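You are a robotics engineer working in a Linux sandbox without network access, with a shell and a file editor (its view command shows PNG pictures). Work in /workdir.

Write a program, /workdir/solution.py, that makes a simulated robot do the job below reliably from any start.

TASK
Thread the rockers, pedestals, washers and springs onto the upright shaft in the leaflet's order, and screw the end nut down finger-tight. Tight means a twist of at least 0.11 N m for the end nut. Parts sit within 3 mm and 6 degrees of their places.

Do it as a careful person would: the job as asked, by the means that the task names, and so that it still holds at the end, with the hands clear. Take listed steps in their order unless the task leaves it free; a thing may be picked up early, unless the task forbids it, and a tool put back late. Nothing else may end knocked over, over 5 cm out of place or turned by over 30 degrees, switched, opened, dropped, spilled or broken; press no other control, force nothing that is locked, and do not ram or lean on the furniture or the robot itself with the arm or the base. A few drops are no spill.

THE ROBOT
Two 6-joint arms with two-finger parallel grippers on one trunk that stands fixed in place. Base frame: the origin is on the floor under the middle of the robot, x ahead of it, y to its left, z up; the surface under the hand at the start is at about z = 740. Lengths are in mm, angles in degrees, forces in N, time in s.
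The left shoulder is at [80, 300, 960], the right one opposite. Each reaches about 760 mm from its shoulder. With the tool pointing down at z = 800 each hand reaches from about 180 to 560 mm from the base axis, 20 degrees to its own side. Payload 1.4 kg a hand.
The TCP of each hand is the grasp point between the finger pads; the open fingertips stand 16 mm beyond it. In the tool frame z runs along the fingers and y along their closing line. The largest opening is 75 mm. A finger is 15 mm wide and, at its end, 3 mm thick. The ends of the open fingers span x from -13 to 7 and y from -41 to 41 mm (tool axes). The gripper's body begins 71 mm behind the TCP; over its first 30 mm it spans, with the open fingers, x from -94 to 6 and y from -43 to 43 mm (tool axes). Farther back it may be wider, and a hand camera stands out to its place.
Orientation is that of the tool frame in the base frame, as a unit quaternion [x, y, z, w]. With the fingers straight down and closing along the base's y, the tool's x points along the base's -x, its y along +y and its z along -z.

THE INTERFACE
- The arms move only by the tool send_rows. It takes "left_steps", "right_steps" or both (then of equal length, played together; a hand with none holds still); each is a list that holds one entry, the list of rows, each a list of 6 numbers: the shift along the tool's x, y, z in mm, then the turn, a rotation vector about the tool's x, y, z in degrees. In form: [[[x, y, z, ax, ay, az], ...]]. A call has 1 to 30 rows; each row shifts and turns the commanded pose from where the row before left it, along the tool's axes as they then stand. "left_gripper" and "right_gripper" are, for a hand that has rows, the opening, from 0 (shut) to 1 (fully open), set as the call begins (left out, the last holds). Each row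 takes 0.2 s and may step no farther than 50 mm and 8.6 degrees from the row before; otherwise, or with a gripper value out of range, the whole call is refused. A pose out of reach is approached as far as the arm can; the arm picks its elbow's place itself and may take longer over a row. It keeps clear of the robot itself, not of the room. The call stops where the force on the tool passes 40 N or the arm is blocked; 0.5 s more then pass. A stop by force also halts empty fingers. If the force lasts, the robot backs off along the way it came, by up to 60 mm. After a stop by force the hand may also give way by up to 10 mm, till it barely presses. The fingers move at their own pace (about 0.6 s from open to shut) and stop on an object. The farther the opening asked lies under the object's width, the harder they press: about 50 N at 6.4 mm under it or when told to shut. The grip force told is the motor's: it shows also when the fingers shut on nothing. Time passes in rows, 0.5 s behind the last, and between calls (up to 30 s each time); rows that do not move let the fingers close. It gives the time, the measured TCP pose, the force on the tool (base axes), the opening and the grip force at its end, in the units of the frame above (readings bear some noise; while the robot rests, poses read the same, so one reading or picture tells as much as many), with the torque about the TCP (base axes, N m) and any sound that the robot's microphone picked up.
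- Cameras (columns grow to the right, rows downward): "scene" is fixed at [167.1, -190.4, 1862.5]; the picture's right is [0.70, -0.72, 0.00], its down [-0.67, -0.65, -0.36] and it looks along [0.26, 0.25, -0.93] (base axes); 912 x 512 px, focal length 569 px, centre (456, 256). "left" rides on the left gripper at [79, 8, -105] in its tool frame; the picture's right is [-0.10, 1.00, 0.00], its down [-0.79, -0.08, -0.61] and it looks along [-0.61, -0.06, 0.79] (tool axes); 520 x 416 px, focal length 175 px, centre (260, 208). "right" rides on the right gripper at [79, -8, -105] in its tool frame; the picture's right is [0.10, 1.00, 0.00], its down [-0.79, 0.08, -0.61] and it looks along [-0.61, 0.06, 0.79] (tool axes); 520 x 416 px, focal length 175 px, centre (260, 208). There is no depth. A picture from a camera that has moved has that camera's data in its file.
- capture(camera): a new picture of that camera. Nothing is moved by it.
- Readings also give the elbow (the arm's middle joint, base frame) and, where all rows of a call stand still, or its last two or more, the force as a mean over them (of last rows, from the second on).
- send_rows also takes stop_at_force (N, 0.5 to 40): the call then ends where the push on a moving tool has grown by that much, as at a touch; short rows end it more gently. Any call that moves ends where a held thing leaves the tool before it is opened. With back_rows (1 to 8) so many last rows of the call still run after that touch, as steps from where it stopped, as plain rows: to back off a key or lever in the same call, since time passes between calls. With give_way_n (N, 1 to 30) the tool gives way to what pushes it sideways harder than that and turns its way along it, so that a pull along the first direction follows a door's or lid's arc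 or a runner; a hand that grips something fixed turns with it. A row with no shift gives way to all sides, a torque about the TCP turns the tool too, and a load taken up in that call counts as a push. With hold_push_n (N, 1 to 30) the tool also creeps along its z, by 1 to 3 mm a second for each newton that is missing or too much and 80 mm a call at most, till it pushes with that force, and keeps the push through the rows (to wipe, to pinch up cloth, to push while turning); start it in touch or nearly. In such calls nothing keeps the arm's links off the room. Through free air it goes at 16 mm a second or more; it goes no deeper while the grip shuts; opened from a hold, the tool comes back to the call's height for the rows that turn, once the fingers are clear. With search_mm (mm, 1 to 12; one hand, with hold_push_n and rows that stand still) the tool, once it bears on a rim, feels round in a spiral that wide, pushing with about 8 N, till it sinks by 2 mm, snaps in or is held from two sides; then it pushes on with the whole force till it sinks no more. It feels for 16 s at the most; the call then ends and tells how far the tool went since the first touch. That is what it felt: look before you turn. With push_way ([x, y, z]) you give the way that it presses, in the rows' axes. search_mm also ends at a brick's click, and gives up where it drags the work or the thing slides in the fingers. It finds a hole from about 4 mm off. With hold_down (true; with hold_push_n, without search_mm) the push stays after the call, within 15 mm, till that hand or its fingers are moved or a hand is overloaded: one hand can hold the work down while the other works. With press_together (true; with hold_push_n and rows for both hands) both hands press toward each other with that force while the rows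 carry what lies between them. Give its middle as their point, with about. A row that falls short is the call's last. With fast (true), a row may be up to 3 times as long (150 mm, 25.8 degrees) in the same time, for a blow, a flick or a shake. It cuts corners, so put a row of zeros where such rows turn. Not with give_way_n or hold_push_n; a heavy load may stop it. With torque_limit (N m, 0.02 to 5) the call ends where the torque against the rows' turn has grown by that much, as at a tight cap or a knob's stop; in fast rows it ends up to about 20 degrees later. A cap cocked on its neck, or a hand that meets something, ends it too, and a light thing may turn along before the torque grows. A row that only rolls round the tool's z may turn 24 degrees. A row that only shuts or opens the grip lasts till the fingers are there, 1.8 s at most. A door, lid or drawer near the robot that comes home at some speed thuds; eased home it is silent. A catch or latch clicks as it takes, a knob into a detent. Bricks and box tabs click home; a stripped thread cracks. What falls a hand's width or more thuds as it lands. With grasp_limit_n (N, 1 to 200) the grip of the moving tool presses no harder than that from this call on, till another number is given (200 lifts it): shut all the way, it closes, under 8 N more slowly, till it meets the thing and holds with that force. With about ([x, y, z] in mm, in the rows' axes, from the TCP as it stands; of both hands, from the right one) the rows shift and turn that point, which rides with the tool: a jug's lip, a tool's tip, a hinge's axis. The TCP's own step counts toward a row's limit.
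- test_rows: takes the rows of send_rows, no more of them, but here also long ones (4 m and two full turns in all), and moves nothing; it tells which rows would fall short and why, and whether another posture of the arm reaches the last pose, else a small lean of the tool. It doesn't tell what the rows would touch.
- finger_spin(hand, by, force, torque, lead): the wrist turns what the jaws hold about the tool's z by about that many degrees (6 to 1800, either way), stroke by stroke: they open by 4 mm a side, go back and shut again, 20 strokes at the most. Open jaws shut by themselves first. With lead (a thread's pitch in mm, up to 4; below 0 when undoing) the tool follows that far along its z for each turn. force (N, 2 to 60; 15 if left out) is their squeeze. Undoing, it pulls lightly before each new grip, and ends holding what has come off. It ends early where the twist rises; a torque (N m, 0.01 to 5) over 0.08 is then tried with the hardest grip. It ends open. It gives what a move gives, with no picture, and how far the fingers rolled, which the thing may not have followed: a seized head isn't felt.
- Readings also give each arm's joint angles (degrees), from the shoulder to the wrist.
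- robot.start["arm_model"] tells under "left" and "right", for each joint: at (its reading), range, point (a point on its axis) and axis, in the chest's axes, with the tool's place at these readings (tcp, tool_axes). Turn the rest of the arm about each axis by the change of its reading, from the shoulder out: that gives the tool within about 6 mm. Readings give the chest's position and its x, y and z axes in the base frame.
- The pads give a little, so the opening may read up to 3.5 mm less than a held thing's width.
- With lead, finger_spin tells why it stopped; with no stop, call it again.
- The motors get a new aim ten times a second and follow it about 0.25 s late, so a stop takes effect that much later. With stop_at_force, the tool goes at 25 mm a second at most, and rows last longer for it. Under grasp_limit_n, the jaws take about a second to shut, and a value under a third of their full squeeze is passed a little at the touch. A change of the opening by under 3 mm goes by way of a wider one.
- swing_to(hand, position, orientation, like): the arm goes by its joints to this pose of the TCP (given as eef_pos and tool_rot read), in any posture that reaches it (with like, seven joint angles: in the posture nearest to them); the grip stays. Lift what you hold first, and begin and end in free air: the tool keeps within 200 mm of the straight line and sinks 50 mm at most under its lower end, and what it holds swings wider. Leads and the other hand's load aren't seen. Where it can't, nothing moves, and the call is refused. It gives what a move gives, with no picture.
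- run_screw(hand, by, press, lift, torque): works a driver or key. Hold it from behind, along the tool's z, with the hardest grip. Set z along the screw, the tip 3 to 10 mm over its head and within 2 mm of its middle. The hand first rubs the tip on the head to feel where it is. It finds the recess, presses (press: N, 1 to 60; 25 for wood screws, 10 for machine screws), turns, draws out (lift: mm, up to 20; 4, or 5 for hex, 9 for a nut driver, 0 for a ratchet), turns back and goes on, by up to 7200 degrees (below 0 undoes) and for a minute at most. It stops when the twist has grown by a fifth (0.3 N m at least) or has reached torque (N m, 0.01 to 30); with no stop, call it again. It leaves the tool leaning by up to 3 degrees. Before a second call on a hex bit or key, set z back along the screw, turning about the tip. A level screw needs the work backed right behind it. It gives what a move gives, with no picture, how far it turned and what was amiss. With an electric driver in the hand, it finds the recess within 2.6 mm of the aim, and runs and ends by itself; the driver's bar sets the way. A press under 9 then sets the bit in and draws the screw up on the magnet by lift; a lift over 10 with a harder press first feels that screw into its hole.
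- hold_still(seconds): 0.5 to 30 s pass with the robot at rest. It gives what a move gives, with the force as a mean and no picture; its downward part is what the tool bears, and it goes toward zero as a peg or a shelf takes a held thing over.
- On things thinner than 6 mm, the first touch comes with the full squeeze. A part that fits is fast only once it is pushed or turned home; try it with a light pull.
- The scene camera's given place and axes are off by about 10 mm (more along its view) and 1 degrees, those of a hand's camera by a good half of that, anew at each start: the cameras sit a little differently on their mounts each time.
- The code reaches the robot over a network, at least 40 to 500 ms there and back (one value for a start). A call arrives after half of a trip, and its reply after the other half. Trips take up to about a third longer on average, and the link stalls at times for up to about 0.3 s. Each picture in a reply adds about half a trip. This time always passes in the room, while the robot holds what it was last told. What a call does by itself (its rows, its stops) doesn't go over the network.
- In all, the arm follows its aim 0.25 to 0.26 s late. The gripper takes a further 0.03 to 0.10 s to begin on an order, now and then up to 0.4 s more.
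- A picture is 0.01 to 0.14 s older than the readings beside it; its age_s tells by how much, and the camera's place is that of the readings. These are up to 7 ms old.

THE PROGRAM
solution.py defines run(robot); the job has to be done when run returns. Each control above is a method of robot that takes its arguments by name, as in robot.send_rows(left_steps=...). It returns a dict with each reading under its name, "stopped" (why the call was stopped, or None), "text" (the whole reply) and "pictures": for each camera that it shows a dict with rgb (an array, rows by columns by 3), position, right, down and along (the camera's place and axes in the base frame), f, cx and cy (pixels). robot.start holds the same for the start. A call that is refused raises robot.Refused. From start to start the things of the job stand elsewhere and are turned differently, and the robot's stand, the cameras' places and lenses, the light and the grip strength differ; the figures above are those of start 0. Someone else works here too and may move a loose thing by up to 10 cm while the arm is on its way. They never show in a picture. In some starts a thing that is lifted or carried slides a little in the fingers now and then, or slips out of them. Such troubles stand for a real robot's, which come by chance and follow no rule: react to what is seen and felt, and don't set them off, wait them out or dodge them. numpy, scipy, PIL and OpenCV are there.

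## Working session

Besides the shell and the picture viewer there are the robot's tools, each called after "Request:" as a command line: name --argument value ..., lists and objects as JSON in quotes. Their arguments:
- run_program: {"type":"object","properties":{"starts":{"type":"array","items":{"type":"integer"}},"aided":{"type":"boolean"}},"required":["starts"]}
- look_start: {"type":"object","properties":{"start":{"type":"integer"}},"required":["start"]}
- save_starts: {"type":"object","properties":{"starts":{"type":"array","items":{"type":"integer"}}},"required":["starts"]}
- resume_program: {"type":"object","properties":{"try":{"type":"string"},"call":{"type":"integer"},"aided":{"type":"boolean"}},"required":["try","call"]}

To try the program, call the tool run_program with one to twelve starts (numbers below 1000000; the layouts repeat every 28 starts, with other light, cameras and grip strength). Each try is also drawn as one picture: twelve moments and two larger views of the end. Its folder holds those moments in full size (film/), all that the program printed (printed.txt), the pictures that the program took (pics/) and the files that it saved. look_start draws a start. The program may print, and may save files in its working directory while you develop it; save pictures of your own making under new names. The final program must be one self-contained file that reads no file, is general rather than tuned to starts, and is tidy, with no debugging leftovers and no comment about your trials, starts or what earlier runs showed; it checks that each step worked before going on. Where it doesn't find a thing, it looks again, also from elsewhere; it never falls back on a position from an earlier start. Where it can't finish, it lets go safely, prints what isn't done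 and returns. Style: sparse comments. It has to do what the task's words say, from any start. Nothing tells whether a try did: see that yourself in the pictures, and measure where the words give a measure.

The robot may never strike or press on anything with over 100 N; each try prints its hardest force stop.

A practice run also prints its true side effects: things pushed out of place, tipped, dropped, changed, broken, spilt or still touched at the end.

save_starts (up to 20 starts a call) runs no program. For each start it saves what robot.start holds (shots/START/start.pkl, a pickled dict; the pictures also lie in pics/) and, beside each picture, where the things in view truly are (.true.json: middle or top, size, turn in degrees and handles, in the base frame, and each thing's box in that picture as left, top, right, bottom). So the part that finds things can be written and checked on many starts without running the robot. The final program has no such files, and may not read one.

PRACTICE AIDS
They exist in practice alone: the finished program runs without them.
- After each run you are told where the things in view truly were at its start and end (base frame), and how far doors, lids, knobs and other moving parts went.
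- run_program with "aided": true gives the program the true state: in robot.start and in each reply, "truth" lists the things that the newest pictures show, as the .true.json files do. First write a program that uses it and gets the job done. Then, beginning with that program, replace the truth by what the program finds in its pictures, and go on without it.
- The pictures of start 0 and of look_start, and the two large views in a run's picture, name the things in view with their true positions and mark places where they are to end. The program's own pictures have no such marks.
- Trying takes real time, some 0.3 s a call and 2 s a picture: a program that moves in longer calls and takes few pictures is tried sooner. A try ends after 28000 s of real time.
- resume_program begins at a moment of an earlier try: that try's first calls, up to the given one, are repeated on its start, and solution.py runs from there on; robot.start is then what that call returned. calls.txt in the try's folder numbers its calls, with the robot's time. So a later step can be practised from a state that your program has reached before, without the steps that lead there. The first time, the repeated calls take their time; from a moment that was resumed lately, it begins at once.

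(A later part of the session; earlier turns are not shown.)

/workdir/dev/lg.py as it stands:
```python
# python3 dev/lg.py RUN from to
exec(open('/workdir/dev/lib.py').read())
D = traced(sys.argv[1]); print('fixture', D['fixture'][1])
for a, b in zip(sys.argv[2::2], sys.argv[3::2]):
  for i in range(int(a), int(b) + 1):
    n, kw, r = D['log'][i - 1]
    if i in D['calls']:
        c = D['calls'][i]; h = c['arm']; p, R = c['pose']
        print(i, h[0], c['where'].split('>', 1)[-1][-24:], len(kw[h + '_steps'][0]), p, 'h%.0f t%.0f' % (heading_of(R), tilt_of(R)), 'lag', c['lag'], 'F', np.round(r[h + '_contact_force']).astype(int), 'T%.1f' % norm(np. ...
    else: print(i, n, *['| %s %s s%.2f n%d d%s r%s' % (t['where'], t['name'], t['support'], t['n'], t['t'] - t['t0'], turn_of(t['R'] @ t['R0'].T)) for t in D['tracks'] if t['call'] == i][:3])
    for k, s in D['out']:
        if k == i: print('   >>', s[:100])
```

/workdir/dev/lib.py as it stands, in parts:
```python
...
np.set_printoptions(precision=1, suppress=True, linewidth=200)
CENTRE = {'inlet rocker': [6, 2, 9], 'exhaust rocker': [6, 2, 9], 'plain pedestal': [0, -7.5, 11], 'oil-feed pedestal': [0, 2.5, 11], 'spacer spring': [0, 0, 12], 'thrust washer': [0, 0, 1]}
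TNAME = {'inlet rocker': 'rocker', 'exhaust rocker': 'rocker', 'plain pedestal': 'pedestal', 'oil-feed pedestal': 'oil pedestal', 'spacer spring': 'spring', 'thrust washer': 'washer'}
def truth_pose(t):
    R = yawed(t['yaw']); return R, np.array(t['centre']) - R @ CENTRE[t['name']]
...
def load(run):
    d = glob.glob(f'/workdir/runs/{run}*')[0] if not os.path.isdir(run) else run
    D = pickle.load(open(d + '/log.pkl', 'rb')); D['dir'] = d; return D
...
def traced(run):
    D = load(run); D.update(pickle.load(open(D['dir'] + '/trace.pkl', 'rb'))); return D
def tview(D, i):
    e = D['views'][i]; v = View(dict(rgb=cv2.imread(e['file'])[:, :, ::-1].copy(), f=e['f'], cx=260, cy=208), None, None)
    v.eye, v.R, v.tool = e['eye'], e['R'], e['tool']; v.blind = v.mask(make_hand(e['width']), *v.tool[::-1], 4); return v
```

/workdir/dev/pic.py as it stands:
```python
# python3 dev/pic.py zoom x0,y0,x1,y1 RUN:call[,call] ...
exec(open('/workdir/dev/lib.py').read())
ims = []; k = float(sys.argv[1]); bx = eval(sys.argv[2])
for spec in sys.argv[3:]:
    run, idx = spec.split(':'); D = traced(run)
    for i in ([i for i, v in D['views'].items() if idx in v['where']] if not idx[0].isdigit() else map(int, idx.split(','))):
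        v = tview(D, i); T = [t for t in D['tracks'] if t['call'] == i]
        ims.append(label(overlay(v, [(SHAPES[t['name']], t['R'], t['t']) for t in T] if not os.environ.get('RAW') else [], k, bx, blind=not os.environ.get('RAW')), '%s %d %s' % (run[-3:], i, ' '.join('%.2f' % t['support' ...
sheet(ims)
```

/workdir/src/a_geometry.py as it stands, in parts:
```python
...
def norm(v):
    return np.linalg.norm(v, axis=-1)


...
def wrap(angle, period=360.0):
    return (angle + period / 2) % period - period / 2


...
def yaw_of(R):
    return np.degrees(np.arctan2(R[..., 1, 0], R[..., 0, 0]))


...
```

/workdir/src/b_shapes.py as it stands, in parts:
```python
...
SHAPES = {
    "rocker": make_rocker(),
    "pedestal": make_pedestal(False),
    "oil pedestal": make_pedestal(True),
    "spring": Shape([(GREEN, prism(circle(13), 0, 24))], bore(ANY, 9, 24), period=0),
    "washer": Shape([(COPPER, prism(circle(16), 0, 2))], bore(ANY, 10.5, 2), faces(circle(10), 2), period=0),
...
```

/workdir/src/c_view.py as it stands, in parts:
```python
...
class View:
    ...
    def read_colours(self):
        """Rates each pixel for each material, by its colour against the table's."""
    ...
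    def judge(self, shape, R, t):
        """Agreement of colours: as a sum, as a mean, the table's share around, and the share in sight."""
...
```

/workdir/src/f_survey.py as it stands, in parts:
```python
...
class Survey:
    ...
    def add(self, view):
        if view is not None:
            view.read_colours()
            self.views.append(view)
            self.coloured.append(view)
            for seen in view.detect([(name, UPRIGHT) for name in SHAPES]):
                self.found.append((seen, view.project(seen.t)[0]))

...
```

View /workdir/start0/pics/000_scene.png

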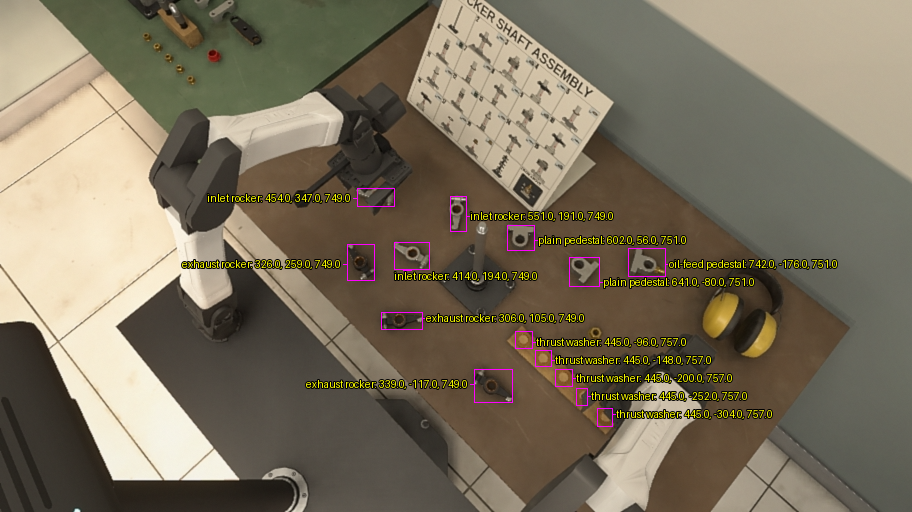

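```bash
cd /workdir && export OMP_NUM_THREADS=1 && cat runs/015_start9/printed.txt | cut -c1-150 | head -70; python3 dev/lg.py 015_start9 40 75
```

```text
missing []
direct inlet rocker [321.1  76.4 740. ] right 170 50.0 -2
  #59 t=136.3 [] stopped in row 12 (right hand): the force on the tool passed its limit at 40 N (the readings are from after the stop); the commanded 
trouble: the right arm stopped: stopped in row 12 (right hand): the force on the tool passed its limit at 40 N (the readings are from after the stop);
direct inlet rocker [523.6 212.5 740. ] left -20 47.0 -7
trouble: the inlet rocker doesn't go onto the shaft
  #130 t=283.8 ['heard: thud'] 
restage inlet rocker [636.5 184.  740. ] left 180 30.0 -4
direct inlet rocker [559.  239.1 740. ] left 20 50.0 -3
inlet rocker 0.63 [0.3 0.2 1.5] [-0.2  0.2  1.9]
direct plain pedestal [ 643.8 -336.   740. ] right 90 44.0 -4
trouble: the plain pedestal doesn't go onto the shaft
  #199 t=386.9 ['heard: thud'] 
restage plain pedestal [ 648.5 -207.5  740. ] right 0 30.0 -6
direct plain pedestal [ 401.3 -359.9  740. ] right 90 50.0 -0
plain pedestal 0.43 [ 0.   1.3 -0.1] [ 0.   0.  -1.6]
direct exhaust rocker [511.2 327.8 740. ] left 0 50.0 -1
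trouble: the exhaust rocker doesn't go onto the shaft
  #302 t=566.7 ['heard: thud'] 
direct exhaust rocker [421.2 -21.1 740. ] right 180 50.0 -1
exhaust rocker 0.39 [-0.   0.1 -1.5] [-0.1  0.  -0.6]
direct washer [ 496.6 -198.3  756. ] right -60 50.0 -8
trouble: the washer has moved
direct washer [ 496.6 -250.5  756. ] right -75 50.0 -8
washer 0.19 [-0.1 -0.1 -1.7] [-0.  -0.1 -0. ]
direct spring [410.7  54.3 740. ] left -75 50.0 0
spring 0.25 [-0.2  0.8  1.2] [-0.1  0.1  0. ]
direct washer [ 496.4 -355.4  756. ] right -90 50.0 -8
washer 0.42 [ 0.9 -0.7 -2.1] [ 0.  -0.2 -0. ]
restage inlet rocker [ 415.  -200.4  740. ] right -20 0.0 -6
trouble: the inlet rocker has moved
trouble: no inlet rocker is to be seen
trouble: no inlet rocker is to be seen
trouble: no inlet rocker is to be seen
trouble: no inlet rocker is to be seen
trouble: no inlet rocker is to be seen
trouble: no inlet rocker is to be seen
Traceback (most recent call last):
  File "solution.py", line 1513, in run
    try: _run(rec)
         ~~~~^^^^^
  File "solution.py", line 1493, in run
    Job(robot).run()
    ~~~~~~~~~~~~~~^^
  File "solution.py", line 1487, in run
    raise Trouble(f"the {kind} is not on the shaft")
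<run_path>.Trouble: the inlet rocker is not on the shaft

calls 498 cpu 90
fixture [521.    4.5 740. ]
40 r hover>travel>sweep 14 [321.8  69.5 830.3] h90 t50 lag [-0.7  1.4  2. ] F [ 1  2 -2] T0.1 w 43.8 
41 capture | hover rocker s0.51 n302 d[-0.1  1.9 -0.4] r[-0.1  0.  -0.9]
42 r pick>go 5 [321.9  73.3 764.1] h89 t50 lag [-1.  -0.4 -2.8] F [ 1 -1  2] T0.1 w 43.8 
43 r pick>settle>go 1 [320.8  72.7 756. ] h89 t50 lag [-0.7 -0.1 -4.5] F [-1 -3  4] T0.1 w 43.8 
44 r pick>settle>go 1 [320.7  72.9 756.6] h89 t50 lag [-0.5 -0.2 -3.8] F [-1 -3  0] T0.1 w 43.8 
45 r pick>grip 1 [322.   73.  756.2] h89 t50 lag [-1.8 -0.2 -3.5] F [-2 -2  1] T0.1 w 28.9 
46 r pick>go 4 [315.3  66.3 818.5] h89 t48 lag [4.8 6.3 9.4] F [ 1  0 -3] T0.1 w 28.9 
47 r thread>travel>sweep 16 [ 496.5  -60.9 1050.8] h70 t49 lag [2.1 3.9 5.4] F [-4 -2 -3] T0.1 w 28.9 
48 capture | check_load rocker s0.74 n149 d[-0.2 -1.5  1.5] r[ 0.5 -0.1 -0.3]
49 r thread>go 3 [ 517.8   -2.2 1048.5] h70 t49 lag [1.6 3.3 6.3] F [-7 -2 -5] T0.1 w 28.9 
50 r thread>settle>go 1 [ 519.8   -0.3 1038.5] h70 t49 lag [1.  4.1 8.8] F [2 1 0] T0.1 w 28.9 
51 r thread>settle>go 1 [ 520.6    0.3 1045.6] h70 t49 lag [-0.1  4.7  9.5] F [-5 -2 -5] T0.1 w 28.9 
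52 r thread>settle>go 1 [ 519.7    2.  1045.8] h71 t49 lag [-0.   3.7 11.2] F [6 2 1] T0.1 w 28.9 
53 r thread>settle>go 1 [ 519.     1.5 1046.3] h70 t49 lag [ 0.5  3.4 12.4] F [ 0  0 -2] T0.1 w 28.9 
54 r thread>go 7 [ 519.5    1.6 1024.9] h71 t51 lag [ 0.1  3.4 -1.3] F [4 0 5] T0.1 w 28.9 
55 r thread>go 10 [ 519.1    0.9 1022.9] h70 t51 lag [0.5 4.1 0.7] F [3 0 1] T0.1 w 28.9 
56 r thread>go 10 [ 519.1    1.  1015.5] h70 t50 lag [0.4 3.9 8.2] F [ 0  0 -2] T0.1 w 28.9 
57 r thread>go 6 [521.3  -1.1 972.3] h79 t50 lag [-1.2  5.7  5.3] F [-13  -5  -5] T0.2 w 28.9 
58 r thread>grip 1 [520.5   0.6 972.1] h80 t50 lag [-0.4  4.   5.6] F [-11  -4  -5] T0.1 w 29.4 
59 r thread>go 14 [520.5   0.1 867.7] h81 t59 lag [ -0.4   4.3 -61.7] F [2 0 0] T0.4 w 29.4 stopped in row 12 (rig
   >> trouble: the right arm stopped: stopped in row 12 (right hand): the force on the tool passed its lim
60 r grip 1 [520.6  -0.1 867.5] h80 t59 lag [-0.1  0.2  0.2] F [ 2  0 -1] T0.0 w 74.9 
61 r go 3 [512.6 -47.4 905.9] h80 t58 lag [-0.3 -1.8  1.7] F [ 9  4 -1] T0.1 w 74.9 
62 r look_at>travel>sweep 5 [ 472.4 -134.2  906.6] h75 t36 lag [ 3.5 -1.5  4.6] F [-2  1 -2] T0.1 w 74.9 
63 capture | detect rocker s0.32 n138 d[6.3 0.5 0.6] r[ 0.5 -0.  -9.8] | detect rocker s0.14 n50 d[-1.7 -0.1 -0.1] r[ 0.  -0.  -7.5] | detect rocker s0.84 n67 d[-1.9 -4.6 -0.5] r[-0.1  0.3 -0.5]
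64 r look_at>travel>sweep 6 [521.8 -96.3 912.6] h45 t36 lag [ 2.1  1.1 -1.5] F [-4 -2 -1] T0.0 w 74.9 
65 capture | detect rocker s0.80 n85 d[0.5 0.4 0. ] r[ 0.   0.1 -2.2] | detect rocker s0.58 n88 d[ 2.2 -4.6 -0.2] r[-0.1  0.1  4.1] | detect rocker s0.71 n176 d[ 0.6 -2.2 -0.1] r[ 0.1 -0.  -3. ]
66 r travel>park>sweep 12 [ 332.2 -399.   929.5] h-19 t10 lag [-2.2 -1.1  0.4] F [-1  0  1] T0.1 w 74.9 
67 l look_at>travel>sweep 13 [549.3 115.1 848.6] h45 t2 lag [-11.1   3.5  -4.3] F [-12   3  -1] T0.3 w 74.9 
68 capture | detect rocker s0.46 n314 d[-0.3 -1.6  0.1] r[-0.1  0.3  0.8] | detect rocker s0.51 n112 d[-0.   0.5  0. ] r[ 0.2 -0.2 -0.3]
69 l look_at>travel>sweep 29 [399.8 -16.4 846.2] h-105 t-0 lag [-1.   0.3 -1.1] F [-7  8 -1] T0.1 w 74.9 
70 capture | detect rocker s0.72 n198 d[-0.5  1.  -0.1] r[-0.1  0.5  0.4] | detect rocker s0.42 n158 d[ 2.  -2.3  0.2] r[0.2 0.2 6.4] | detect rocker s0.40 n110 d[-1.8  0.4 -0.1] r[ 0.2 -0.2 -1.2]
71 l travel>park>sweep 20 [329.6 398.4 928.7] h19 t10 lag [0.2 1.7 1.3] F [2 0 1] T0.1 w 74.9 
72 r look_at>travel>sweep 12 [ 533.3 -126.4  847.5] h-75 t0 lag [-0.3  0.3 -3.1] F [-6 -2  0] T0.1 w 74.9 
73 capture | detect rocker s0.26 n241 d[-2.1  0.2  0.1] r[-0.4 -0.4 -0.4] | detect rocker s0.40 n48 d[1.6 0.2 0. ] r[-0.2 -0.2 -0.5]
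74 r look_at>travel>sweep 23 [349.1  -8.6 845.4] h-45 t0 lag [-0.1  0.8 -0.9] F [-4 -4  0] T0.1 w 74.9 
75 capture | detect rocker s0.84 n287 d[1.3 2.5 0.6] r[ 0.1 -0.5  1. ] | detect rocker s0.78 n173 d[-0.7 -0.2  0.1] r[-0.2 -0.  -0.2]
```

View /workdir/runs/015_start9/film.png

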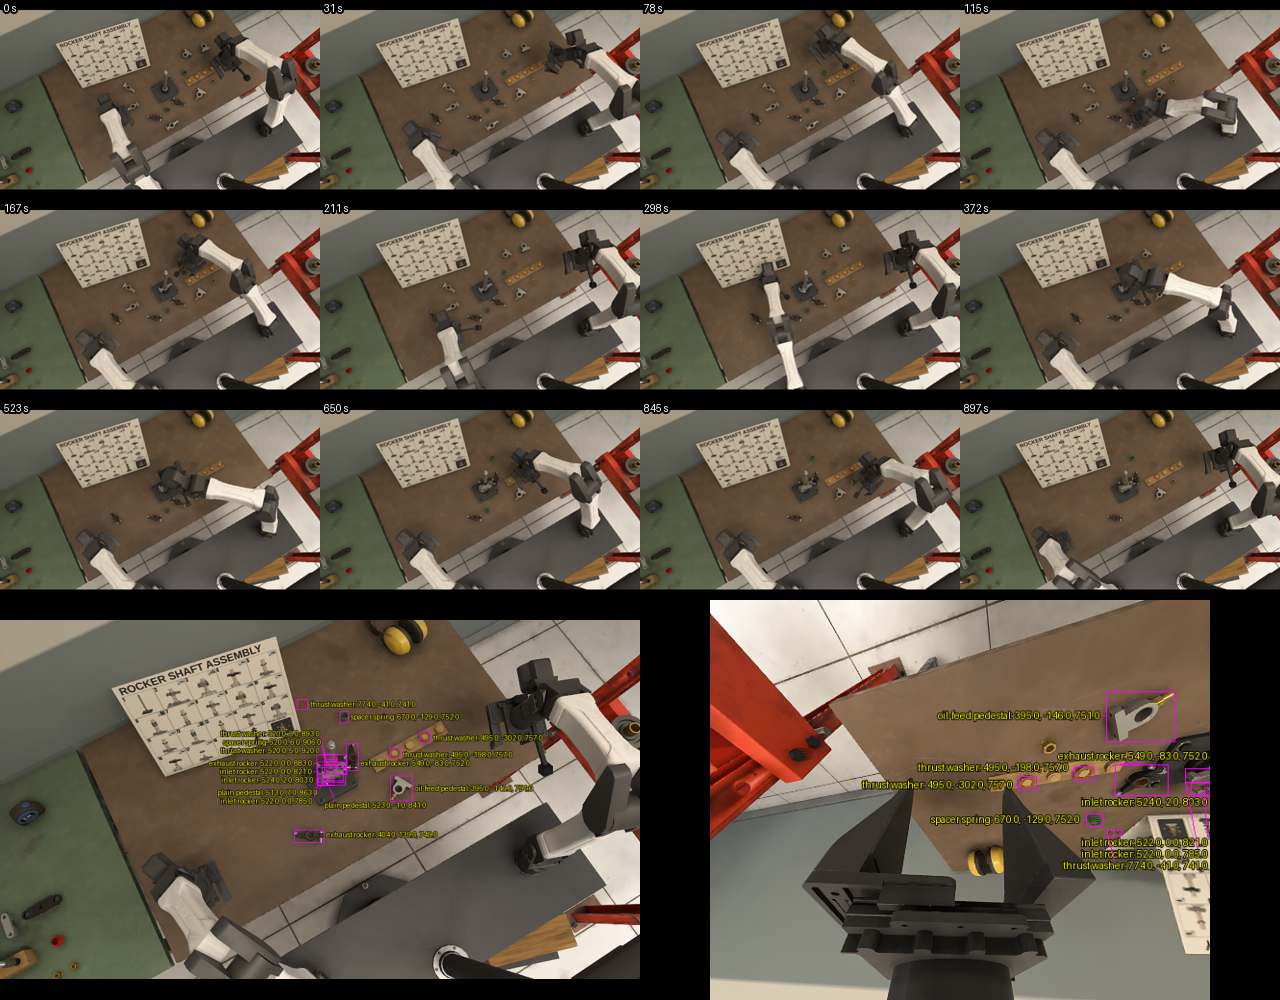

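```bash
cd /workdir && export OMP_NUM_THREADS=1 && python3 - <<'E'
exec(open('/workdir/dev/lib.py').read())
for run in ['015_start9','015_start11','015_start5']:
    D=traced(run)
    for i,(n,kw,r) in enumerate(D['log'],1):
        if r.get('stopped'):
            h='left' if 'left_steps' in kw else 'right'
            print(run,i,D['calls'][i]['where'],len(kw[h+'_steps'][0]),r['stopped'][:400], r[h+'_gripper_force'], 'dt',r['clock']-D['log'][i-2][2]['clock'])
D=traced('015_start9')
print(D['log'][58][2]['text'])
print(np.array(D['log'][58][1]['right_steps'][0]))
E
cat runs/015_start11/printed.txt | cut -c1-110 | head -50;  cat runs/015_start5/printed.txt | cut -c1-110 | head -50
```

```text
015_start9 59 advance>thread>go 14 stopped in row 12 (right hand): the force on the tool passed its limit at 40 N (the readings are from after the stop); the commanded pose is now the measured one 11.9 dt 3.0
015_start11 55 advance>thread>go 14 stopped in row 12 (right hand): the force on the tool passed its limit at 40 N (the readings are from after the stop); the commanded pose is now the measured one 11.1 dt 2.799999999999997
015_start11 161 advance>thread>go 10 stopped in row 10 (right hand): the force on the tool passed its limit at 40 N (the readings are from after the stop); the commanded pose is now the measured one 11.3 dt 2.900000000000034
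015_start5 41 advance>pick>settle>go 1 stopped in row 1 (right hand): the force on the tool passed its limit at 40 N (the readings are from after the stop); the commanded pose is now the measured one 0.1 dt 1.1999999999999886
015_start5 85 advance>thread>go 17 stopped in row 17 (right hand): the force on the tool passed its limit at 40 N (the readings are from after the stop); the commanded pose is now the measured one 45.6 dt 4.300000000000011
015_start5 336 advance>thread>go 9 stopped in row 2 (left hand): the force on the tool passed its limit at 40 N (the readings are from after the stop); the commanded pose is now the measured one 6.3 dt 1.1000000000000227
clock: 136.3
left_eef_pos: [329.5, 402.7, 932.2]
left_tool_rot: [-0.154, 0.981, 0.02, 0.118]
left_contact_force: [0.6, -0.3, 0.4]
left_wrist_torque: [0.03, -0.01, 0.03]
left_gripper_width: 74.9
left_gripper_force: 0.1
left_joint angles: [-20.7, 1.5, 0.0, 113.2, 51.7, 89.5, -2.8]
left_elbow: [84.7, 308.9, 1227.7]
right_eef_pos: [515.3, 0.8, 875.0]
right_tool_rot: [-0.561, 0.656, 0.329, 0.382]
right_contact_force: [1.9, -0.1, -0.5]
right_wrist_torque: [0.38, 0.12, -0.01]
right_gripper_width: 29.4
right_gripper_force: 11.9
right_joint angles: [22.3, 41.3, 0.0, 88.0, 8.2, 41.8, -39.0]
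right_elbow: [239.1, -223.4, 1156.3]
right joints allow a turn about the tool's z of: [160.0, -80.0]
chest position: [0.0, 0.1, 960.1]
chest axes: [[1.0, 0.0, -0.0001], [0.0, 1.0, 0.0], [0.0001, 0.0, 1.0]]
stops so far: 1, the hardest at 40 N
stopped in row 12 (right hand): the force on the tool passed its limit at 40 N (the readings are from after the stop); the commanded pose is now the measured one
[[ 5.   0.2  3.3 -0.  -1.7 -0.1]
 [ 5.1  0.2  3.2 -0.1 -1.7 -0.1]
 [ 5.2  0.2  3.  -0.1 -1.7 -0.1]
 [ 5.3  0.2  2.9 -0.1 -1.7 -0.1]
 [12.8  0.2  7.3 -0.   0.   0. ]
 [12.8  0.2  7.3 -0.   0.   0. ]
 [12.8  0.2  7.3 -0.   0.   0. ]
 [12.8  0.2  7.3 -0.   0.   0. ]
 [12.8  0.2  7.3 -0.   0.   0. ]
 [12.8  0.2  7.3 -0.   0.   0. ]
 [12.8  0.2  7.3 -0.   0.   0. ]
 [12.8  0.2  7.3 -0.   0.   0. ]
 [12.8  0.2  7.3 -0.   0.   0. ]
 [12.8  0.2  7.3 -0.   0.   0. ]]
missing []
direct inlet rocker [356.1  90.4 740. ] right 180 50.0 -0
  #55 t=120.3 [] stopped in row 12 (right hand): the force on the tool passed its limit at 40 N (the readings 
trouble: the right arm stopped: stopped in row 12 (right hand): the force on the tool passed its limit at 40 N
direct inlet rocker [527.  283.4 740. ] left 0 44.0 -4
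inlet rocker 0.46 [0.9 0.2 1.7] [-0.3  0.3 -0.5]
direct plain pedestal [552.2 -87.7 740. ] right 90 50.0 -0
plain pedestal 0.38 [-0.7 -1.3 -3.7] [0.1 0.1 3.4]
direct exhaust rocker [319.9 209.6 740. ] right 180 50.0 -0
trouble: the exhaust rocker has moved
direct exhaust rocker [318.2 215.8 740. ] right 180 50.0 -0
exhaust rocker 0.57 [ 0.3 -0.4  0.3] [-0.   0.2 -2.9]
direct washer [ 446.1 -301.8  756. ] right 75 50.0 -8
  #161 t=268.6 [] stopped in row 10 (right hand): the force on the tool passed its limit at 40 N (the readings
trouble: the right arm stopped: stopped in row 10 (right hand): the force on the tool passed its limit at 40 N
direct washer [ 446.3 -354.   756. ] right 60 50.0 -8
washer 0.42 [-0.5 -0.  -0.5] [ 0.2 -0.1  0. ]
direct spring [ 534.4 -214.3  740. ] right 90 50.0 0
spring 0.85 [-1.7  1.6 -3.1] [-0.1 -0.1  0. ]
direct washer [ 446. -197.  756.] right 90 50.0 -8
washer 0.67 [-0.   0.1 -1.5] [-0.2 -0.3  0. ]
direct inlet rocker [501.5 153.2 740. ] left -10 50.0 -2
trouble: the inlet rocker doesn't go onto the shaft
direct inlet rocker [348.6 -10.3 740. ] right 200 44.0 -14
inlet rocker 0.56 [-2.3 -1.6  1.7] [-0.2 -0.1 -4. ]
restage oil pedestal [ 333.4 -172.8  740. ] right 270 0.0 -0
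direct oil pedestal [ 320.9 -159.5  740. ] left 90 50.0 -0
trouble: the oil pedestal has moved
direct oil pedestal [ 320.4 -160.   740. ] left 90 50.0 -0
trouble: the oil pedestal has moved
direct oil pedestal [ 320.5 -159.6  740. ] left 90 50.0 -0
trouble: the oil pedestal has moved
direct oil pedestal [ 320.3 -159.3  740. ] left 90 50.0 -0
trouble: the oil pedestal has moved
direct oil pedestal [ 320.3 -159.4  740. ] left 90 50.0 -0
trouble: the oil pedestal has moved
direct oil pedestal [ 320.4 -159.5  740. ] left 90 50.0 -0
trouble: the oil pedestal has moved
Traceback (most recent call last):
  File "solution.py", line 1513, in run
    try: _run(rec)
         ~~~~^^^^^
  File "solution.py", line 1493, in run
    Job(robot).run()
    ~~~~~~~~~~~~~~^^
  File "solution.py", line 1487, in run
    raise Trouble(f"the {kind} is not on the shaft")
<run_path>.Trouble: the oil pedestal is not on the shaft

calls 425 cpu 74
missing []
direct inlet rocker [587.9  96.6 740. ] right 160 50.0 -4
  #41 t=109.6 [] stopped in row 1 (right hand): the force on the tool passed its limit at 40 N (the readings a
trouble: the right arm stopped: stopped in row 1 (right hand): the force on the tool passed its limit at 40 N 
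direct inlet rocker [588.8  96.5 740. ] right 160 50.0 -4
inlet rocker 0.60 [-0.8  0.   1. ] [-0.   0.   1.5]
direct plain pedestal [ 667.8 -314.4  740. ] right 90 44.0 -8
  #85 t=182.4 [] stopped in row 17 (right hand): the force on the tool passed its limit at 40 N (the readings 
trouble: the right arm stopped: stopped in row 17 (right hand): the force on the tool passed its limit at 40 N
restage plain pedestal [ 412.3 -274.5  740. ] right 270 0.0 -1
direct plain pedestal [ 400.3 -279.5  740. ] left 90 50.0 -1
plain pedestal 0.58 [-0.1 -0.8  1.1] [-0.1  0.2  3.4]
direct exhaust rocker [384.8 208.2 740. ] right 180 50.0 -3
exhaust rocker 0.42 [ 0.1 -0.5 -2.2] [0.  0.5 0.5]
direct washer [ 545.7 -249.1  756. ] right -75 50.0 -8
trouble: the washer has moved
direct washer [ 545.7 -197.1  756. ] right -45 50.0 -8
washer 0.59 [ 1.1 -0.9 -0.7] [0. 0. 0.]
direct spring [ 370.6 -349.9  740. ] right -75 50.0 0
spring 0.88 [-1.1  1.  -1.2] [-0.3 -0.3 -0. ]
direct washer [ 545.8 -353.6  756. ] right -75 50.0 -8
washer 0.85 [-1.4  1.  -0.4] [0.  0.2 0. ]
direct inlet rocker [488.  148.4 740. ] left 0 50.0 -8
  #336 t=654.5 [] stopped in row 2 (left hand): the force on the tool passed its limit at 40 N (the readings a
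trouble: the left arm stopped: stopped in row 2 (left hand): the force on the tool passed its limit at 40 N (t
direct inlet rocker [ 459.1 -153.7  740. ] left 0 50.0 -8
trouble: the fingers read 0.1 mm on the inlet rocker
direct inlet rocker [ 458.9 -155.3  740. ] left 0 50.0 -8
trouble: the fingers read 0.0 mm on the inlet rocker
direct inlet rocker [ 457.4 -156.5  740. ] left 0 50.0 -8
trouble: the fingers read 0.2 mm on the inlet rocker
direct inlet rocker [ 457.1 -156.6  740. ] left 0 50.0 -8
trouble: the fingers read 0.2 mm on the inlet rocker
direct inlet rocker [ 457.6 -156.2  740. ] left 0 50.0 -8
trouble: the fingers read 0.0 mm on the inlet rocker
direct inlet rocker [ 457.7 -156.7  740. ] left 0 50.0 -8
trouble: the fingers read 0.4 mm on the inlet rocker
Traceback (most recent call last):
  File "solution.py", line 1513, in run
    try: _run(rec)
         ~~~~^^^^^
  File "solution.py", line 1493, in run
    Job(robot).run()
    ~~~~~~~~~~~~~~^^
  File "solution.py", line 1487, in run
    raise Trouble(f"the {kind} is not on the shaft")
<run_path>.Trouble: the inlet rocker is not on the shaft

calls 444 cpu 69
```

```bash
cd /workdir && export OMP_NUM_THREADS=1 && python3 dev/lg.py 015_start11 50 56 156 162 | cut -c1-150; python3 dev/lg.py 015_start5 38 42 78 86 329 337 | cut -c1-150
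```

```text
fixture [470.1   6.3 740. ]
50 r thread>settle>go 1 [ 471.     2.3 1048.6] h86 t50 lag [-0.6  2.5 11.2] F [5 2 0] T0.1 w 29.0 
51 r thread>settle>go 1 [ 469.5    4.  1049. ] h86 t50 lag [-0.   1.5 10.1] F [12  4  5] T0.0 w 29.0 
52 r thread>go 7 [ 471.1    3.3 1015.8] h86 t51 lag [-1.6  2.3  8.2] F [2 0 0] T0.1 w 29.0 
53 r thread>go 5 [471.1   2.8 973.4] h91 t51 lag [-1.3  2.7  4.4] F [-1  0 -3] T0.1 w 29.0 
54 r thread>grip 1 [471.4   2.4 973.8] h91 t51 lag [-1.6  3.1  4. ] F [7 4 1] T0.1 w 29.9 
55 r thread>go 14 [470.9   3.8 881.5] h92 t60 lag [ -1.    1.4 -75.3] F [ 2  2 -2] T0.3 w 29.9 stopped in row 12 (rig
   >> trouble: the right arm stopped: stopped in row 12 (right hand): the force on the tool passed its lim
56 r grip 1 [470.3   3.5 880.7] h92 t60 lag [0.6 0.3 0.9] F [ 0  0 -1] T0.1 w 75.0 
156 r thread>settle>go 1 [ 468.9    0.9 1041.1] h85 t48 lag [ 0.4  0.6 -1.5] F [-6 -3 -3] T0.1 w 29.6 
157 r thread>go 7 [ 470.7    2.6 1018.7] h85 t49 lag [ -1.4  -1.1 -14.4] F [ 2 -2  6] T0.1 w 29.6 
158 r thread>go 10 [ 470.3    2.3 1007.5] h85 t49 lag [-1.  -0.8 -3. ] F [3 1 0] T0.1 w 29.6 
159 r thread>go 5 [470.4   2.6 960.8] h85 t48 lag [-1.1 -1.2 -2.3] F [1 0 1] T0.0 w 29.6 
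160 r thread>grip 1 [470.6   2.5 959.2] h85 t48 lag [-1.3 -1.1 -0.7] F [ 0 -1  0] T0.0 w 30.4 
161 r thread>go 10 [470.5   1.9 876.8] h86 t59 lag [ -1.1  -1.1 -29.5] F [ 1 -1  0] T0.1 w 30.4 stopped in row 10 (rig
   >> trouble: the right arm stopped: stopped in row 10 (right hand): the force on the tool passed its lim
162 r grip 1 [471.1   1.2 875.5] h86 t58 lag [-0.6  0.7  1.3] F [-1  0  0] T0.0 w 74.9 
fixture [570.4 -45.4 740. ]
38 r hover>travel>sweep 10 [580.6  95.  834.2] h31 t50 lag [ 2.6 -1.1 -1.8] F [-5 -4  0] T0.0 w 44.2 
39 capture | hover rocker s0.69 n280 d[ 0.8 -0.2  0.1] r[-0.1  0.1 -0.4]
40 r pick>go 4 [584.1  95.  768. ] h31 t50 lag [-0.1 -1.3 -6.6] F [-4 -3  2] T0.0 w 44.2 
41 r pick>settle>go 1 [581.7  94.9 756. ] h31 t50 lag [ 2.2 -2.4 -7.6] F [3 4 0] T0.1 w 44.2 stopped in row 1 (righ
   >> trouble: the right arm stopped: stopped in row 1 (right hand): the force on the tool passed its limi
   >> direct inlet rocker [588.8  96.5 740. ] right 160 50.0 -4
42 r hover>travel>sweep 4 [582.7  94.1 822.2] h31 t49 lag [ 1.4 -0.4 10.1] F [-4 -4 -1] T0.1 w 44.2 
78 r thread>go 3 [ 535.3  -51.3 1051.4] h10 t43 lag [3.1 0.  4.5] F [-10  -6  -7] T0.1 w 53.3 
79 r thread>settle>go 1 [ 537.6  -50.2 1040. ] h10 t43 lag [ 3.5 -1.1  6.8] F [3 1 0] T0.1 w 53.3 
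80 r thread>settle>go 1 [ 538.6  -50.8 1047.3] h10 t44 lag [ 3.1 -1.4  7.3] F [-8 -5 -7] T0.1 w 53.3 
81 r thread>go 8 [ 539.9  -51.7 1025.5] h10 t45 lag [ 1.9 -0.6 -5.8] F [0 0 4] T0.1 w 53.3 
82 r thread>go 10 [ 539.6  -51.8 1025.2] h10 t45 lag [ 2.1 -0.5 -5.5] F [-2 -2  2] T0.0 w 53.3 
83 r thread>go 10 [ 539.5  -52.3 1025.6] h10 t45 lag [ 2.3 -0.  -5.9] F [3 2 5] T0.1 w 53.3 
84 r thread>go 10 [ 538.1  -51.8 1009.1] h10 t43 lag [ 3.7 -0.4 10.4] F [ 2  1 -1] T0.1 w 53.3 
85 r thread>go 17 [536.4 -46.1 833.1] h0 t44 lag [  5.   -0.4 -12.5] F [ 0 -1  0] T0.1 w 53.3 stopped in row 17 (rig
   >> trouble: the right arm stopped: stopped in row 17 (right hand): the force on the tool passed its lim
86 r grip 1 [536.4 -45.9 833.2] h0 t44 lag [ 0.  -0.2 -0.1] F [-1 -1 -1] T0.0 w 74.7 
329 l thread>settle>go 1 [ 566.9  -41.3 1041.5] h-35 t49 lag [-0.7 -5.  16.6] F [13 -9  4] T0.1 w 29.0 
330 l thread>settle>go 1 [ 566.8  -44.  1045.4] h-36 t49 lag [-0.6 -3.6 15.3] F [ 6 -4  0] T0.0 w 29.0 
331 l thread>go 7 [ 567.4  -44.  1025.2] h-35 t51 lag [-0.9 -3.8  0.1] F [ 3 -1  4] T0.1 w 29.0 
332 l thread>go 10 [ 567.2  -43.7 1024.3] h-35 t51 lag [-0.7 -4.1  1. ] F [ 1 -1  2] T0.1 w 29.0 
333 l thread>go 10 [ 567.4  -42.7 1008.9] h-35 t49 lag [-1.3 -4.8 16.8] F [ 6 -4  0] T0.1 w 29.0 
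334 l thread>go 14 [ 586.7  -47.3 1002.7] h-88 t56 lag [-34.9  10.7 -36.4] F [-4 -1 -2] T0.8 w 29.8 
335 l thread>grip 1 [ 587.9  -47.1 1000.8] h-89 t56 lag [-36.1  10.4 -34.5] F [-11   3  -5] T0.4 w 30.9 
336 l thread>go 9 [579.9 -38.1 945.1] h-89 t52 lag [ -9.3  -7.  -51.9] F [15 -6 -2] T0.2 w 30.1 stopped in row 2 (left
   >> trouble: the left arm stopped: stopped in row 2 (left hand): the force on the tool passed its limit 
337 l grip 1 [585.2 -42.2 984.2] h-89 t55 lag [ -4.3   3.6 -40.2] F [ 2 -1  1] T0.1 w 74.9 
```

```bash
cd /workdir && export OMP_NUM_THREADS=1 && python3 - <<'E'
exec(open('/workdir/dev/lib.py').read())
for run in ['015_start9','015_start11','015_start5']:
    D=traced(run)
    for t in D['tracks']:
        if t['where']=='hover':
            i=t['call']; v=tview(D,i); v.read_colours()
            tr=[x for x in D['log'][i-1][2].get('truth') or [] if TNAME[x['name']]==t['name']]
            tr=sorted(tr,key=lambda x:norm(np.array(x['centre'])[:2]-t['t'][:2]))[:1]
            j=v.judge(SHAPES[t['name']],t['R'],t['t'])
            s=''
            if tr:
                R,tt=truth_pose(tr[0]); s='true-seen %s prior %s yaw %.1f'%(tt-t['t'],(tt-t['t0'])[:2],wrap(yaw_of(R)-yaw_of(t['R'])) if SHAPES[t['name']].period else 0)
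            print(run[4:],i,t['name'],'s%.2f n%d m%.2f'%(t['support'],t['n'],j[1]),s)
E
```

```text
start9 41 rocker s0.51 n302 m0.51 true-seen [-0.8 -1.7  0.4] prior [-0.9  0.2] yaw -0.9Traceback (most recent call last):
  File "<stdin>", line 7, in <module>
KeyError: 'end nut'
```

```bash
cd /workdir && export OMP_NUM_THREADS=1 && python3 - <<'E'
exec(open('/workdir/dev/lib.py').read())
D=load('015_start9')
seen=set()
for n,kw,r in D['log']:
    for x in r.get('truth') or []:
        if x['name'] not in seen: seen.add(x['name']); print(x)
E
sed -i "s/'thrust washer': \[0, 0, 1\]}/'thrust washer': [0, 0, 1], 'end nut': [0, 0, 7.5]}/; s/'thrust washer': 'washer'}/'thrust washer': 'washer', 'end nut': 'nut'}/" dev/lib.py
python3 - <<'E'
exec(open('/workdir/dev/lib.py').read())
for run in ['015_start9','015_start11','015_start5']:
    D=traced(run)
    for t in D['tracks']:
        if t['where']=='hover':
            i=t['call']; v=tview(D,i); v.read_colours()
            tr=[x for x in D['log'][i-1][2].get('truth') or [] if TNAME.get(x['name'])==t['name']]
            tr=sorted(tr,key=lambda x:norm(np.array(x['centre'])[:2]-t['t'][:2]))[:1]
            j=v.judge(SHAPES[t['name']],t['R'],t['t'])
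            s=''
            if tr:
                R,tt=truth_pose(tr[0]); s='true-seen %s prior %s yaw %.1f'%(tt-t['t'],(tt-t['t0'])[:2],wrap(yaw_of(R)-yaw_of(t['R'])) if SHAPES[t['name']].period else 0)
            print(run[4:],i,t['name'],'s%.2f n%d m%.2f'%(t['support'],t['n'],j[1]),s)
E
```

```text
{'name': 'inlet rocker', 'centre': [520.0, 217.0, 749.0], 'size': [82.0, 34.0, 18.0], 'yaw': 92.0, 'tilt': 0, 'foot_top_z': [740.0, 758.0]}
{'name': 'plain pedestal', 'centre': [650.0, -213.0, 751.0], 'size': [54.0, 47.0, 22.0], 'yaw': 17.0, 'tilt': 0, 'foot_top_z': [740.0, 762.0]}
{'name': 'exhaust rocker', 'centre': [514.0, 330.0, 749.0], 'size': [82.0, 34.0, 18.0], 'yaw': 13.0, 'tilt': 0, 'foot_top_z': [740.0, 758.0]}
{'name': 'thrust washer', 'centre': [495.0, -354.0, 757.0], 'size': [32.0, 32.0, 2.0], 'yaw': -90.0, 'tilt': 0, 'foot_top_z': [756.0, 758.0]}
{'name': 'spacer spring', 'centre': [409.0, 54.0, 752.0], 'size': [26.0, 26.0, 24.0], 'yaw': 179.0, 'tilt': 0, 'foot_top_z': [740.0, 764.0]}
{'name': 'oil-feed pedestal', 'centre': [395.0, -146.0, 751.0], 'size': [54.0, 67.0, 22.0], 'yaw': 27.0, 'tilt': 0, 'foot_top_z': [740.0, 762.0]}
{'name': 'end nut', 'centre': [427.0, -266.0, 747.0], 'size': [26.0, 26.0, 14.0], 'yaw': -175.0, 'tilt': 0, 'foot_top_z': [740.0, 754.0]}
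{'name': 'ear defenders', 'centre': [850.0, -415.0, 781.0], 'size': [126.0, 191.0, 82.0], 'yaw': -78.0, 'tilt': 0, 'foot_top_z': [740.0, 822.0], 'handles': [[938.0, -396.0, 757.0]]}
{'name': 'bronze bush', 'centre': [213.0, -760.0, 848.0], 'moves': 'slides', 'axis': [0.0, 0.0, -1.0], 'now': 0.0, 'shut_open': [0.0, 24.0]}
{'name': 'leaflet', 'centre': [825.0, 196.0, 873.0], 'size': [420.0, 193.0, 265.0], 'yaw': -100.0, 'tilt': 0, 'foot_top_z': [740.0, 1005.0]}
start9 41 rocker s0.51 n302 m0.51 true-seen [-0.8 -1.7  0.4] prior [-0.9  0.2] yaw -0.9
start9 112 rocker s0.65 n243 m0.94 true-seen [-0.  -0.1 -0. ] prior [-1.4 -1.4] yaw -0.8
start9 135 rocker s0.65 n243 m0.83 true-seen [-2.4  1.6  0. ] prior [-1.2  0.7] yaw -0.8
start9 149 rocker s0.63 n248 m0.64 true-seen [-1.9 -0.6 -0.2] prior [-1.2 -0.8] yaw 0.3
start9 175 pedestal s0.83 n282 m0.87 true-seen [-0.5  1.1  0.1] prior [-1.3  1.7] yaw -0.3
start9 242 pedestal s0.85 n300 m0.93 true-seen [-0.3  0.6  0.1] prior [-0.7  1.6] yaw -0.2
start9 256 pedestal s0.84 n296 m0.96 true-seen [ 0.1  2.  -0.4] prior [0.1 3.8] yaw -0.2
start9 282 rocker s0.66 n248 m0.69 true-seen [-1.9 -0.6  0.2] prior [-2.6 -1.1] yaw -0.4
start9 317 rocker s0.76 n305 m0.57 true-seen [-0.1 -1.7 -0.7] prior [-0.9  0.5] yaw -1.4
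start9 341 washer s0.42 n95 m-0.48 true-seen [ 1.  -1.1 -0.1] prior [-1.6  0.3] yaw 0.0
start9 383 washer s0.90 n81 m0.86 true-seen [-1.4  4.6  0.2] prior [-1.6  0.5] yaw 0.0
start9 409 spring s0.85 n62 m0.85 true-seen [-1.1  4.8  0.8] prior [-1.7 -0.3] yaw 0.0
start9 436 washer s0.87 n92 m0.87 true-seen [ 1.   3.1 -0.9] prior [-1.4  1.4] yaw 0.0
start9 461 rocker s0.07 n168 m-0.31 true-seen [128.2 116.4   3. ] prior [127.8 118.4] yaw 11.6
start11 39 rocker s0.67 n288 m0.84 true-seen [-0.1 -4.3 -0.3] prior [ 1.1 -2.4] yaw -0.1
start11 66 rocker s0.56 n284 m0.94 true-seen [-0.6 -3.3 -0.1] prior [-0.9 -2. ] yaw -1.0
start11 92 pedestal s0.81 n274 m0.91 true-seen [-0.1 -1.4  0.1] prior [-1.  -0.9] yaw -0.2
start11 116 rocker s0.43 n276 m-0.02 true-seen [ 1.2 -3.7 -0.3] prior [ 0.2 -1.3] yaw -3.3
start11 118 rocker s0.69 n282 m0.35 true-seen [ 1.4 -8.1 -0.8] prior [ 1.9 -7.6] yaw -0.8
start11 144 washer s0.89 n87 m0.81 true-seen [-0.6  0.   0.8] prior [-1.1 -0.2] yaw 0.0
start11 211 washer s0.89 n83 m0.75 true-seen [-1.5 -0.1  0.7] prior [-1.3  0. ] yaw 0.0
start11 234 spring s0.79 n69 m0.92 true-seen [-0.5  0.4  1.4] prior [-1.4 -0.7] yaw 0.0
start11 258 washer s0.90 n83 m0.88 true-seen [ 0.1 -0.7  0.8] prior [-1. -1.] yaw 0.0
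start11 285 rocker s0.59 n278 m0.56 true-seen [-0.4 -0.3  0. ] prior [-0.2  1. ] yaw -0.4
start11 353 rocker s0.75 n265 m0.85 true-seen [ 1.3 -1.7  0.1] prior [ 0.9 -2.2] yaw -0.1
start11 377 oil pedestal s0.83 n268 m0.90 true-seen [ 0.8 -2.8 -0.1] prior [-0.2 -0. ] yaw 0.3
start11 392 oil pedestal s0.37 n286 m-0.40 true-seen [ 0.9  0.5 -0.2] prior [-1.2 -1.1] yaw 1.5
start11 398 oil pedestal s0.34 n283 m-0.36 true-seen [ 1.2  0.6 -0.1] prior [-0.7 -0.6] yaw 1.9
start11 404 oil pedestal s0.26 n287 m-0.50 true-seen [ 1.  -0.5  0. ] prior [-0.8 -1. ] yaw 2.0
start11 410 oil pedestal s0.38 n280 m-0.36 true-seen [ 1.6  1.1 -0.3] prior [-0.6 -1.3] yaw 2.0
start11 416 oil pedestal s0.35 n282 m-0.42 true-seen [ 1.4  0.7 -0.1] prior [-0.6 -1.2] yaw 2.0
start11 422 oil pedestal s0.34 n281 m-0.41 true-seen [ 1.3  1.3 -0.2] prior [-0.7 -1.1] yaw 2.2
start5 39 rocker s0.69 n280 m0.92 true-seen [-1.4  1.4 -0.1] prior [-0.6  1.2] yaw -0.6
start5 43 rocker s0.68 n267 m0.92 true-seen [-1.5  1.  -0.3] prior [-1.4  1.4] yaw -0.6
start5 68 pedestal s0.81 n267 m0.92 true-seen [1.6 1.7 0.6] prior [0.1 1.5] yaw 0.4
start5 138 pedestal s0.87 n237 m0.91 true-seen [ 0.   0.4 -0.1] prior [-0.1  1.4] yaw -0.0
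start5 153 pedestal s0.79 n296 m1.00 true-seen [ 3.3  6.1 -1.6] prior [0.7 3. ] yaw 0.1
start5 177 rocker s0.53 n270 m0.25 true-seen [ 2.  -1.5 -0.2] prior [-0.8 -0.2] yaw -0.9
start5 203 washer s0.78 n82 m-0.73 true-seen [ 0.2  1.5 -0. ] prior [-0.7  1.1] yaw 0.0
start5 243 washer s0.89 n82 m0.69 true-seen [-1.3  1.5  0.3] prior [-0.7  1.1] yaw 0.0
start5 267 spring s0.85 n66 m0.85 true-seen [-0.8  5.4  0.8] prior [0.4 1.9] yaw 0.0
start5 291 washer s0.78 n82 m0.75 true-seen [ 0.4  3.5 -0.1] prior [-0.8  1.6] yaw 0.0
start5 316 rocker s0.70 n316 m0.90 true-seen [ 0.1  1.2 -0.3] prior [-1.4 -1.2] yaw -0.6
start5 386 rocker s0.85 n238 m0.89 true-seen [-1.2  2.5 -1. ] prior [-1.4  0.9] yaw -1.0
start5 396 rocker s0.87 n239 m0.89 true-seen [ 0.3  3.8 -1.1] prior [-1.2  2.5] yaw -0.6
start5 406 rocker s0.87 n241 m0.91 true-seen [ 0.6  3.9 -1.2] prior [0.3 3.8] yaw -0.7
start5 416 rocker s0.88 n247 m0.87 true-seen [ 0.1  3.5 -1.3] prior [0.6 3.9] yaw -0.7
start5 426 rocker s0.86 n244 m0.89 true-seen [ 0.   4.  -1.2] prior [0.1 3.5] yaw -1.0
start5 436 rocker s0.89 n237 m0.90 true-seen [ 0.2  3.8 -1.1] prior [0. 4.] yaw -1.0
```

```bash
cd /workdir && export OMP_NUM_THREADS=1 && python3 dev/lg.py 015_start5 385 394 | cut -c1-150; python3 dev/lg.py 015_start11 391 393 115 118| cut -c1-150; python3 dev/pic.py 1 0,0,520,416 015_start5:386,203 015_start11:392,116 015_start9:341,461
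```

```text
fixture [570.4 -45.4 740. ]
385 l hover>travel>sweep 21 [ 465.9 -159.9  865.4] h-21 t55 lag [-11.2   7.3 -34.7] F [0 1 0] T0.1 w 46.1 
386 capture | hover rocker s0.85 n238 d[-0.2 -1.6  1. ] r[-0.1 -0.1  0.4]
387 l pick>go 5 [ 469.8 -167.1  793.6] h-21 t55 lag [-15.4  13.  -34.2] F [-6 10  2] T0.1 w 46.2 
388 l pick>settle>go 1 [ 460.3 -154.4  774.8] h-20 t52 lag [-18.4  12.4 -30.3] F [-2  1  1] T0.1 w 45.5 
389 l pick>settle>go 1 [ 459.4 -153.8  775.2] h-20 t51 lag [-17.6  12.2 -30.5] F [0 0 0] T0.0 w 45.1 
390 l pick>settle>go 1 [ 459.6 -153.9  776.3] h-20 t51 lag [-17.9  12.3 -31.5] F [ 2 -4 -2] T0.1 w 43.6 
391 l pick>settle>go 1 [ 459.4 -154.   776.1] h-20 t51 lag [-17.7  12.4 -31.3] F [0 1 0] T0.1 w 43.6 
392 l pick>grip 1 [ 459.5 -154.8  777.3] h-20 t50 lag [-17.8  13.3 -32.5] F [-1  0  0] T0.0 w 0.1 
393 l pick>grip 1 [ 459.2 -154.   776.4] h-20 t50 lag [-17.5  12.5 -31.6] F [-1  1  0] T0.1 w 43.8 
394 l pick>go 4 [ 455.4 -147.6  843.3] h-20 t50 lag [-13.8   6.3 -23. ] F [-3  4 -1] T0.1 w 43.8 
   >> trouble: the fingers read 0.1 mm on the inlet rocker
   >> direct inlet rocker [ 458.9 -155.3  740. ] left 0 50.0 -8
fixture [470.1   6.3 740. ]
391 l hover>travel>sweep 20 [ 329.9 -128.6  830.1] h-105 t50 lag [-0.8 -1.   3. ] F [-5  6  1] T0.1 w 67.9 
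392 capture | hover oil pedestal s0.37 n286 d[-2.1 -1.6  0.2] r[ 0.1 -0.1 -2.2]
393 l travel>park>sweep 20 [328.4 397.9 925.2] h19 t10 lag [1.7 2.1 4.8] F [-2 -2 -2] T0.1 w 75.0 
115 r hover>travel>sweep 10 [317.5 203.6 836. ] h61 t50 lag [-0.2  1.  -3.7] F [-2 -6  2] T0.1 w 44.0 
116 capture | hover rocker s0.43 n276 d[-1.1  2.4  0.3] r[ 0.1 -0.   2.8] | detect rocker s0.67 n289 d[-1.6 -0.8 -0.7] r[ 0.5  0.7 -4.2] | detect rock
   >> trouble: the exhaust rocker has moved
   >> direct exhaust rocker [318.2 215.8 740. ] right 180 50.0 -0
117 r hover>travel>sweep 2 [317.  210.3 835.8] h62 t50 lag [-1.4  0.6 -3.6] F [-2 -4  0] T0.0 w 44.0 
118 capture | hover rocker s0.69 n282 d[0.5 0.5 0.8] r[-0.1  0.1 -0.1]
```

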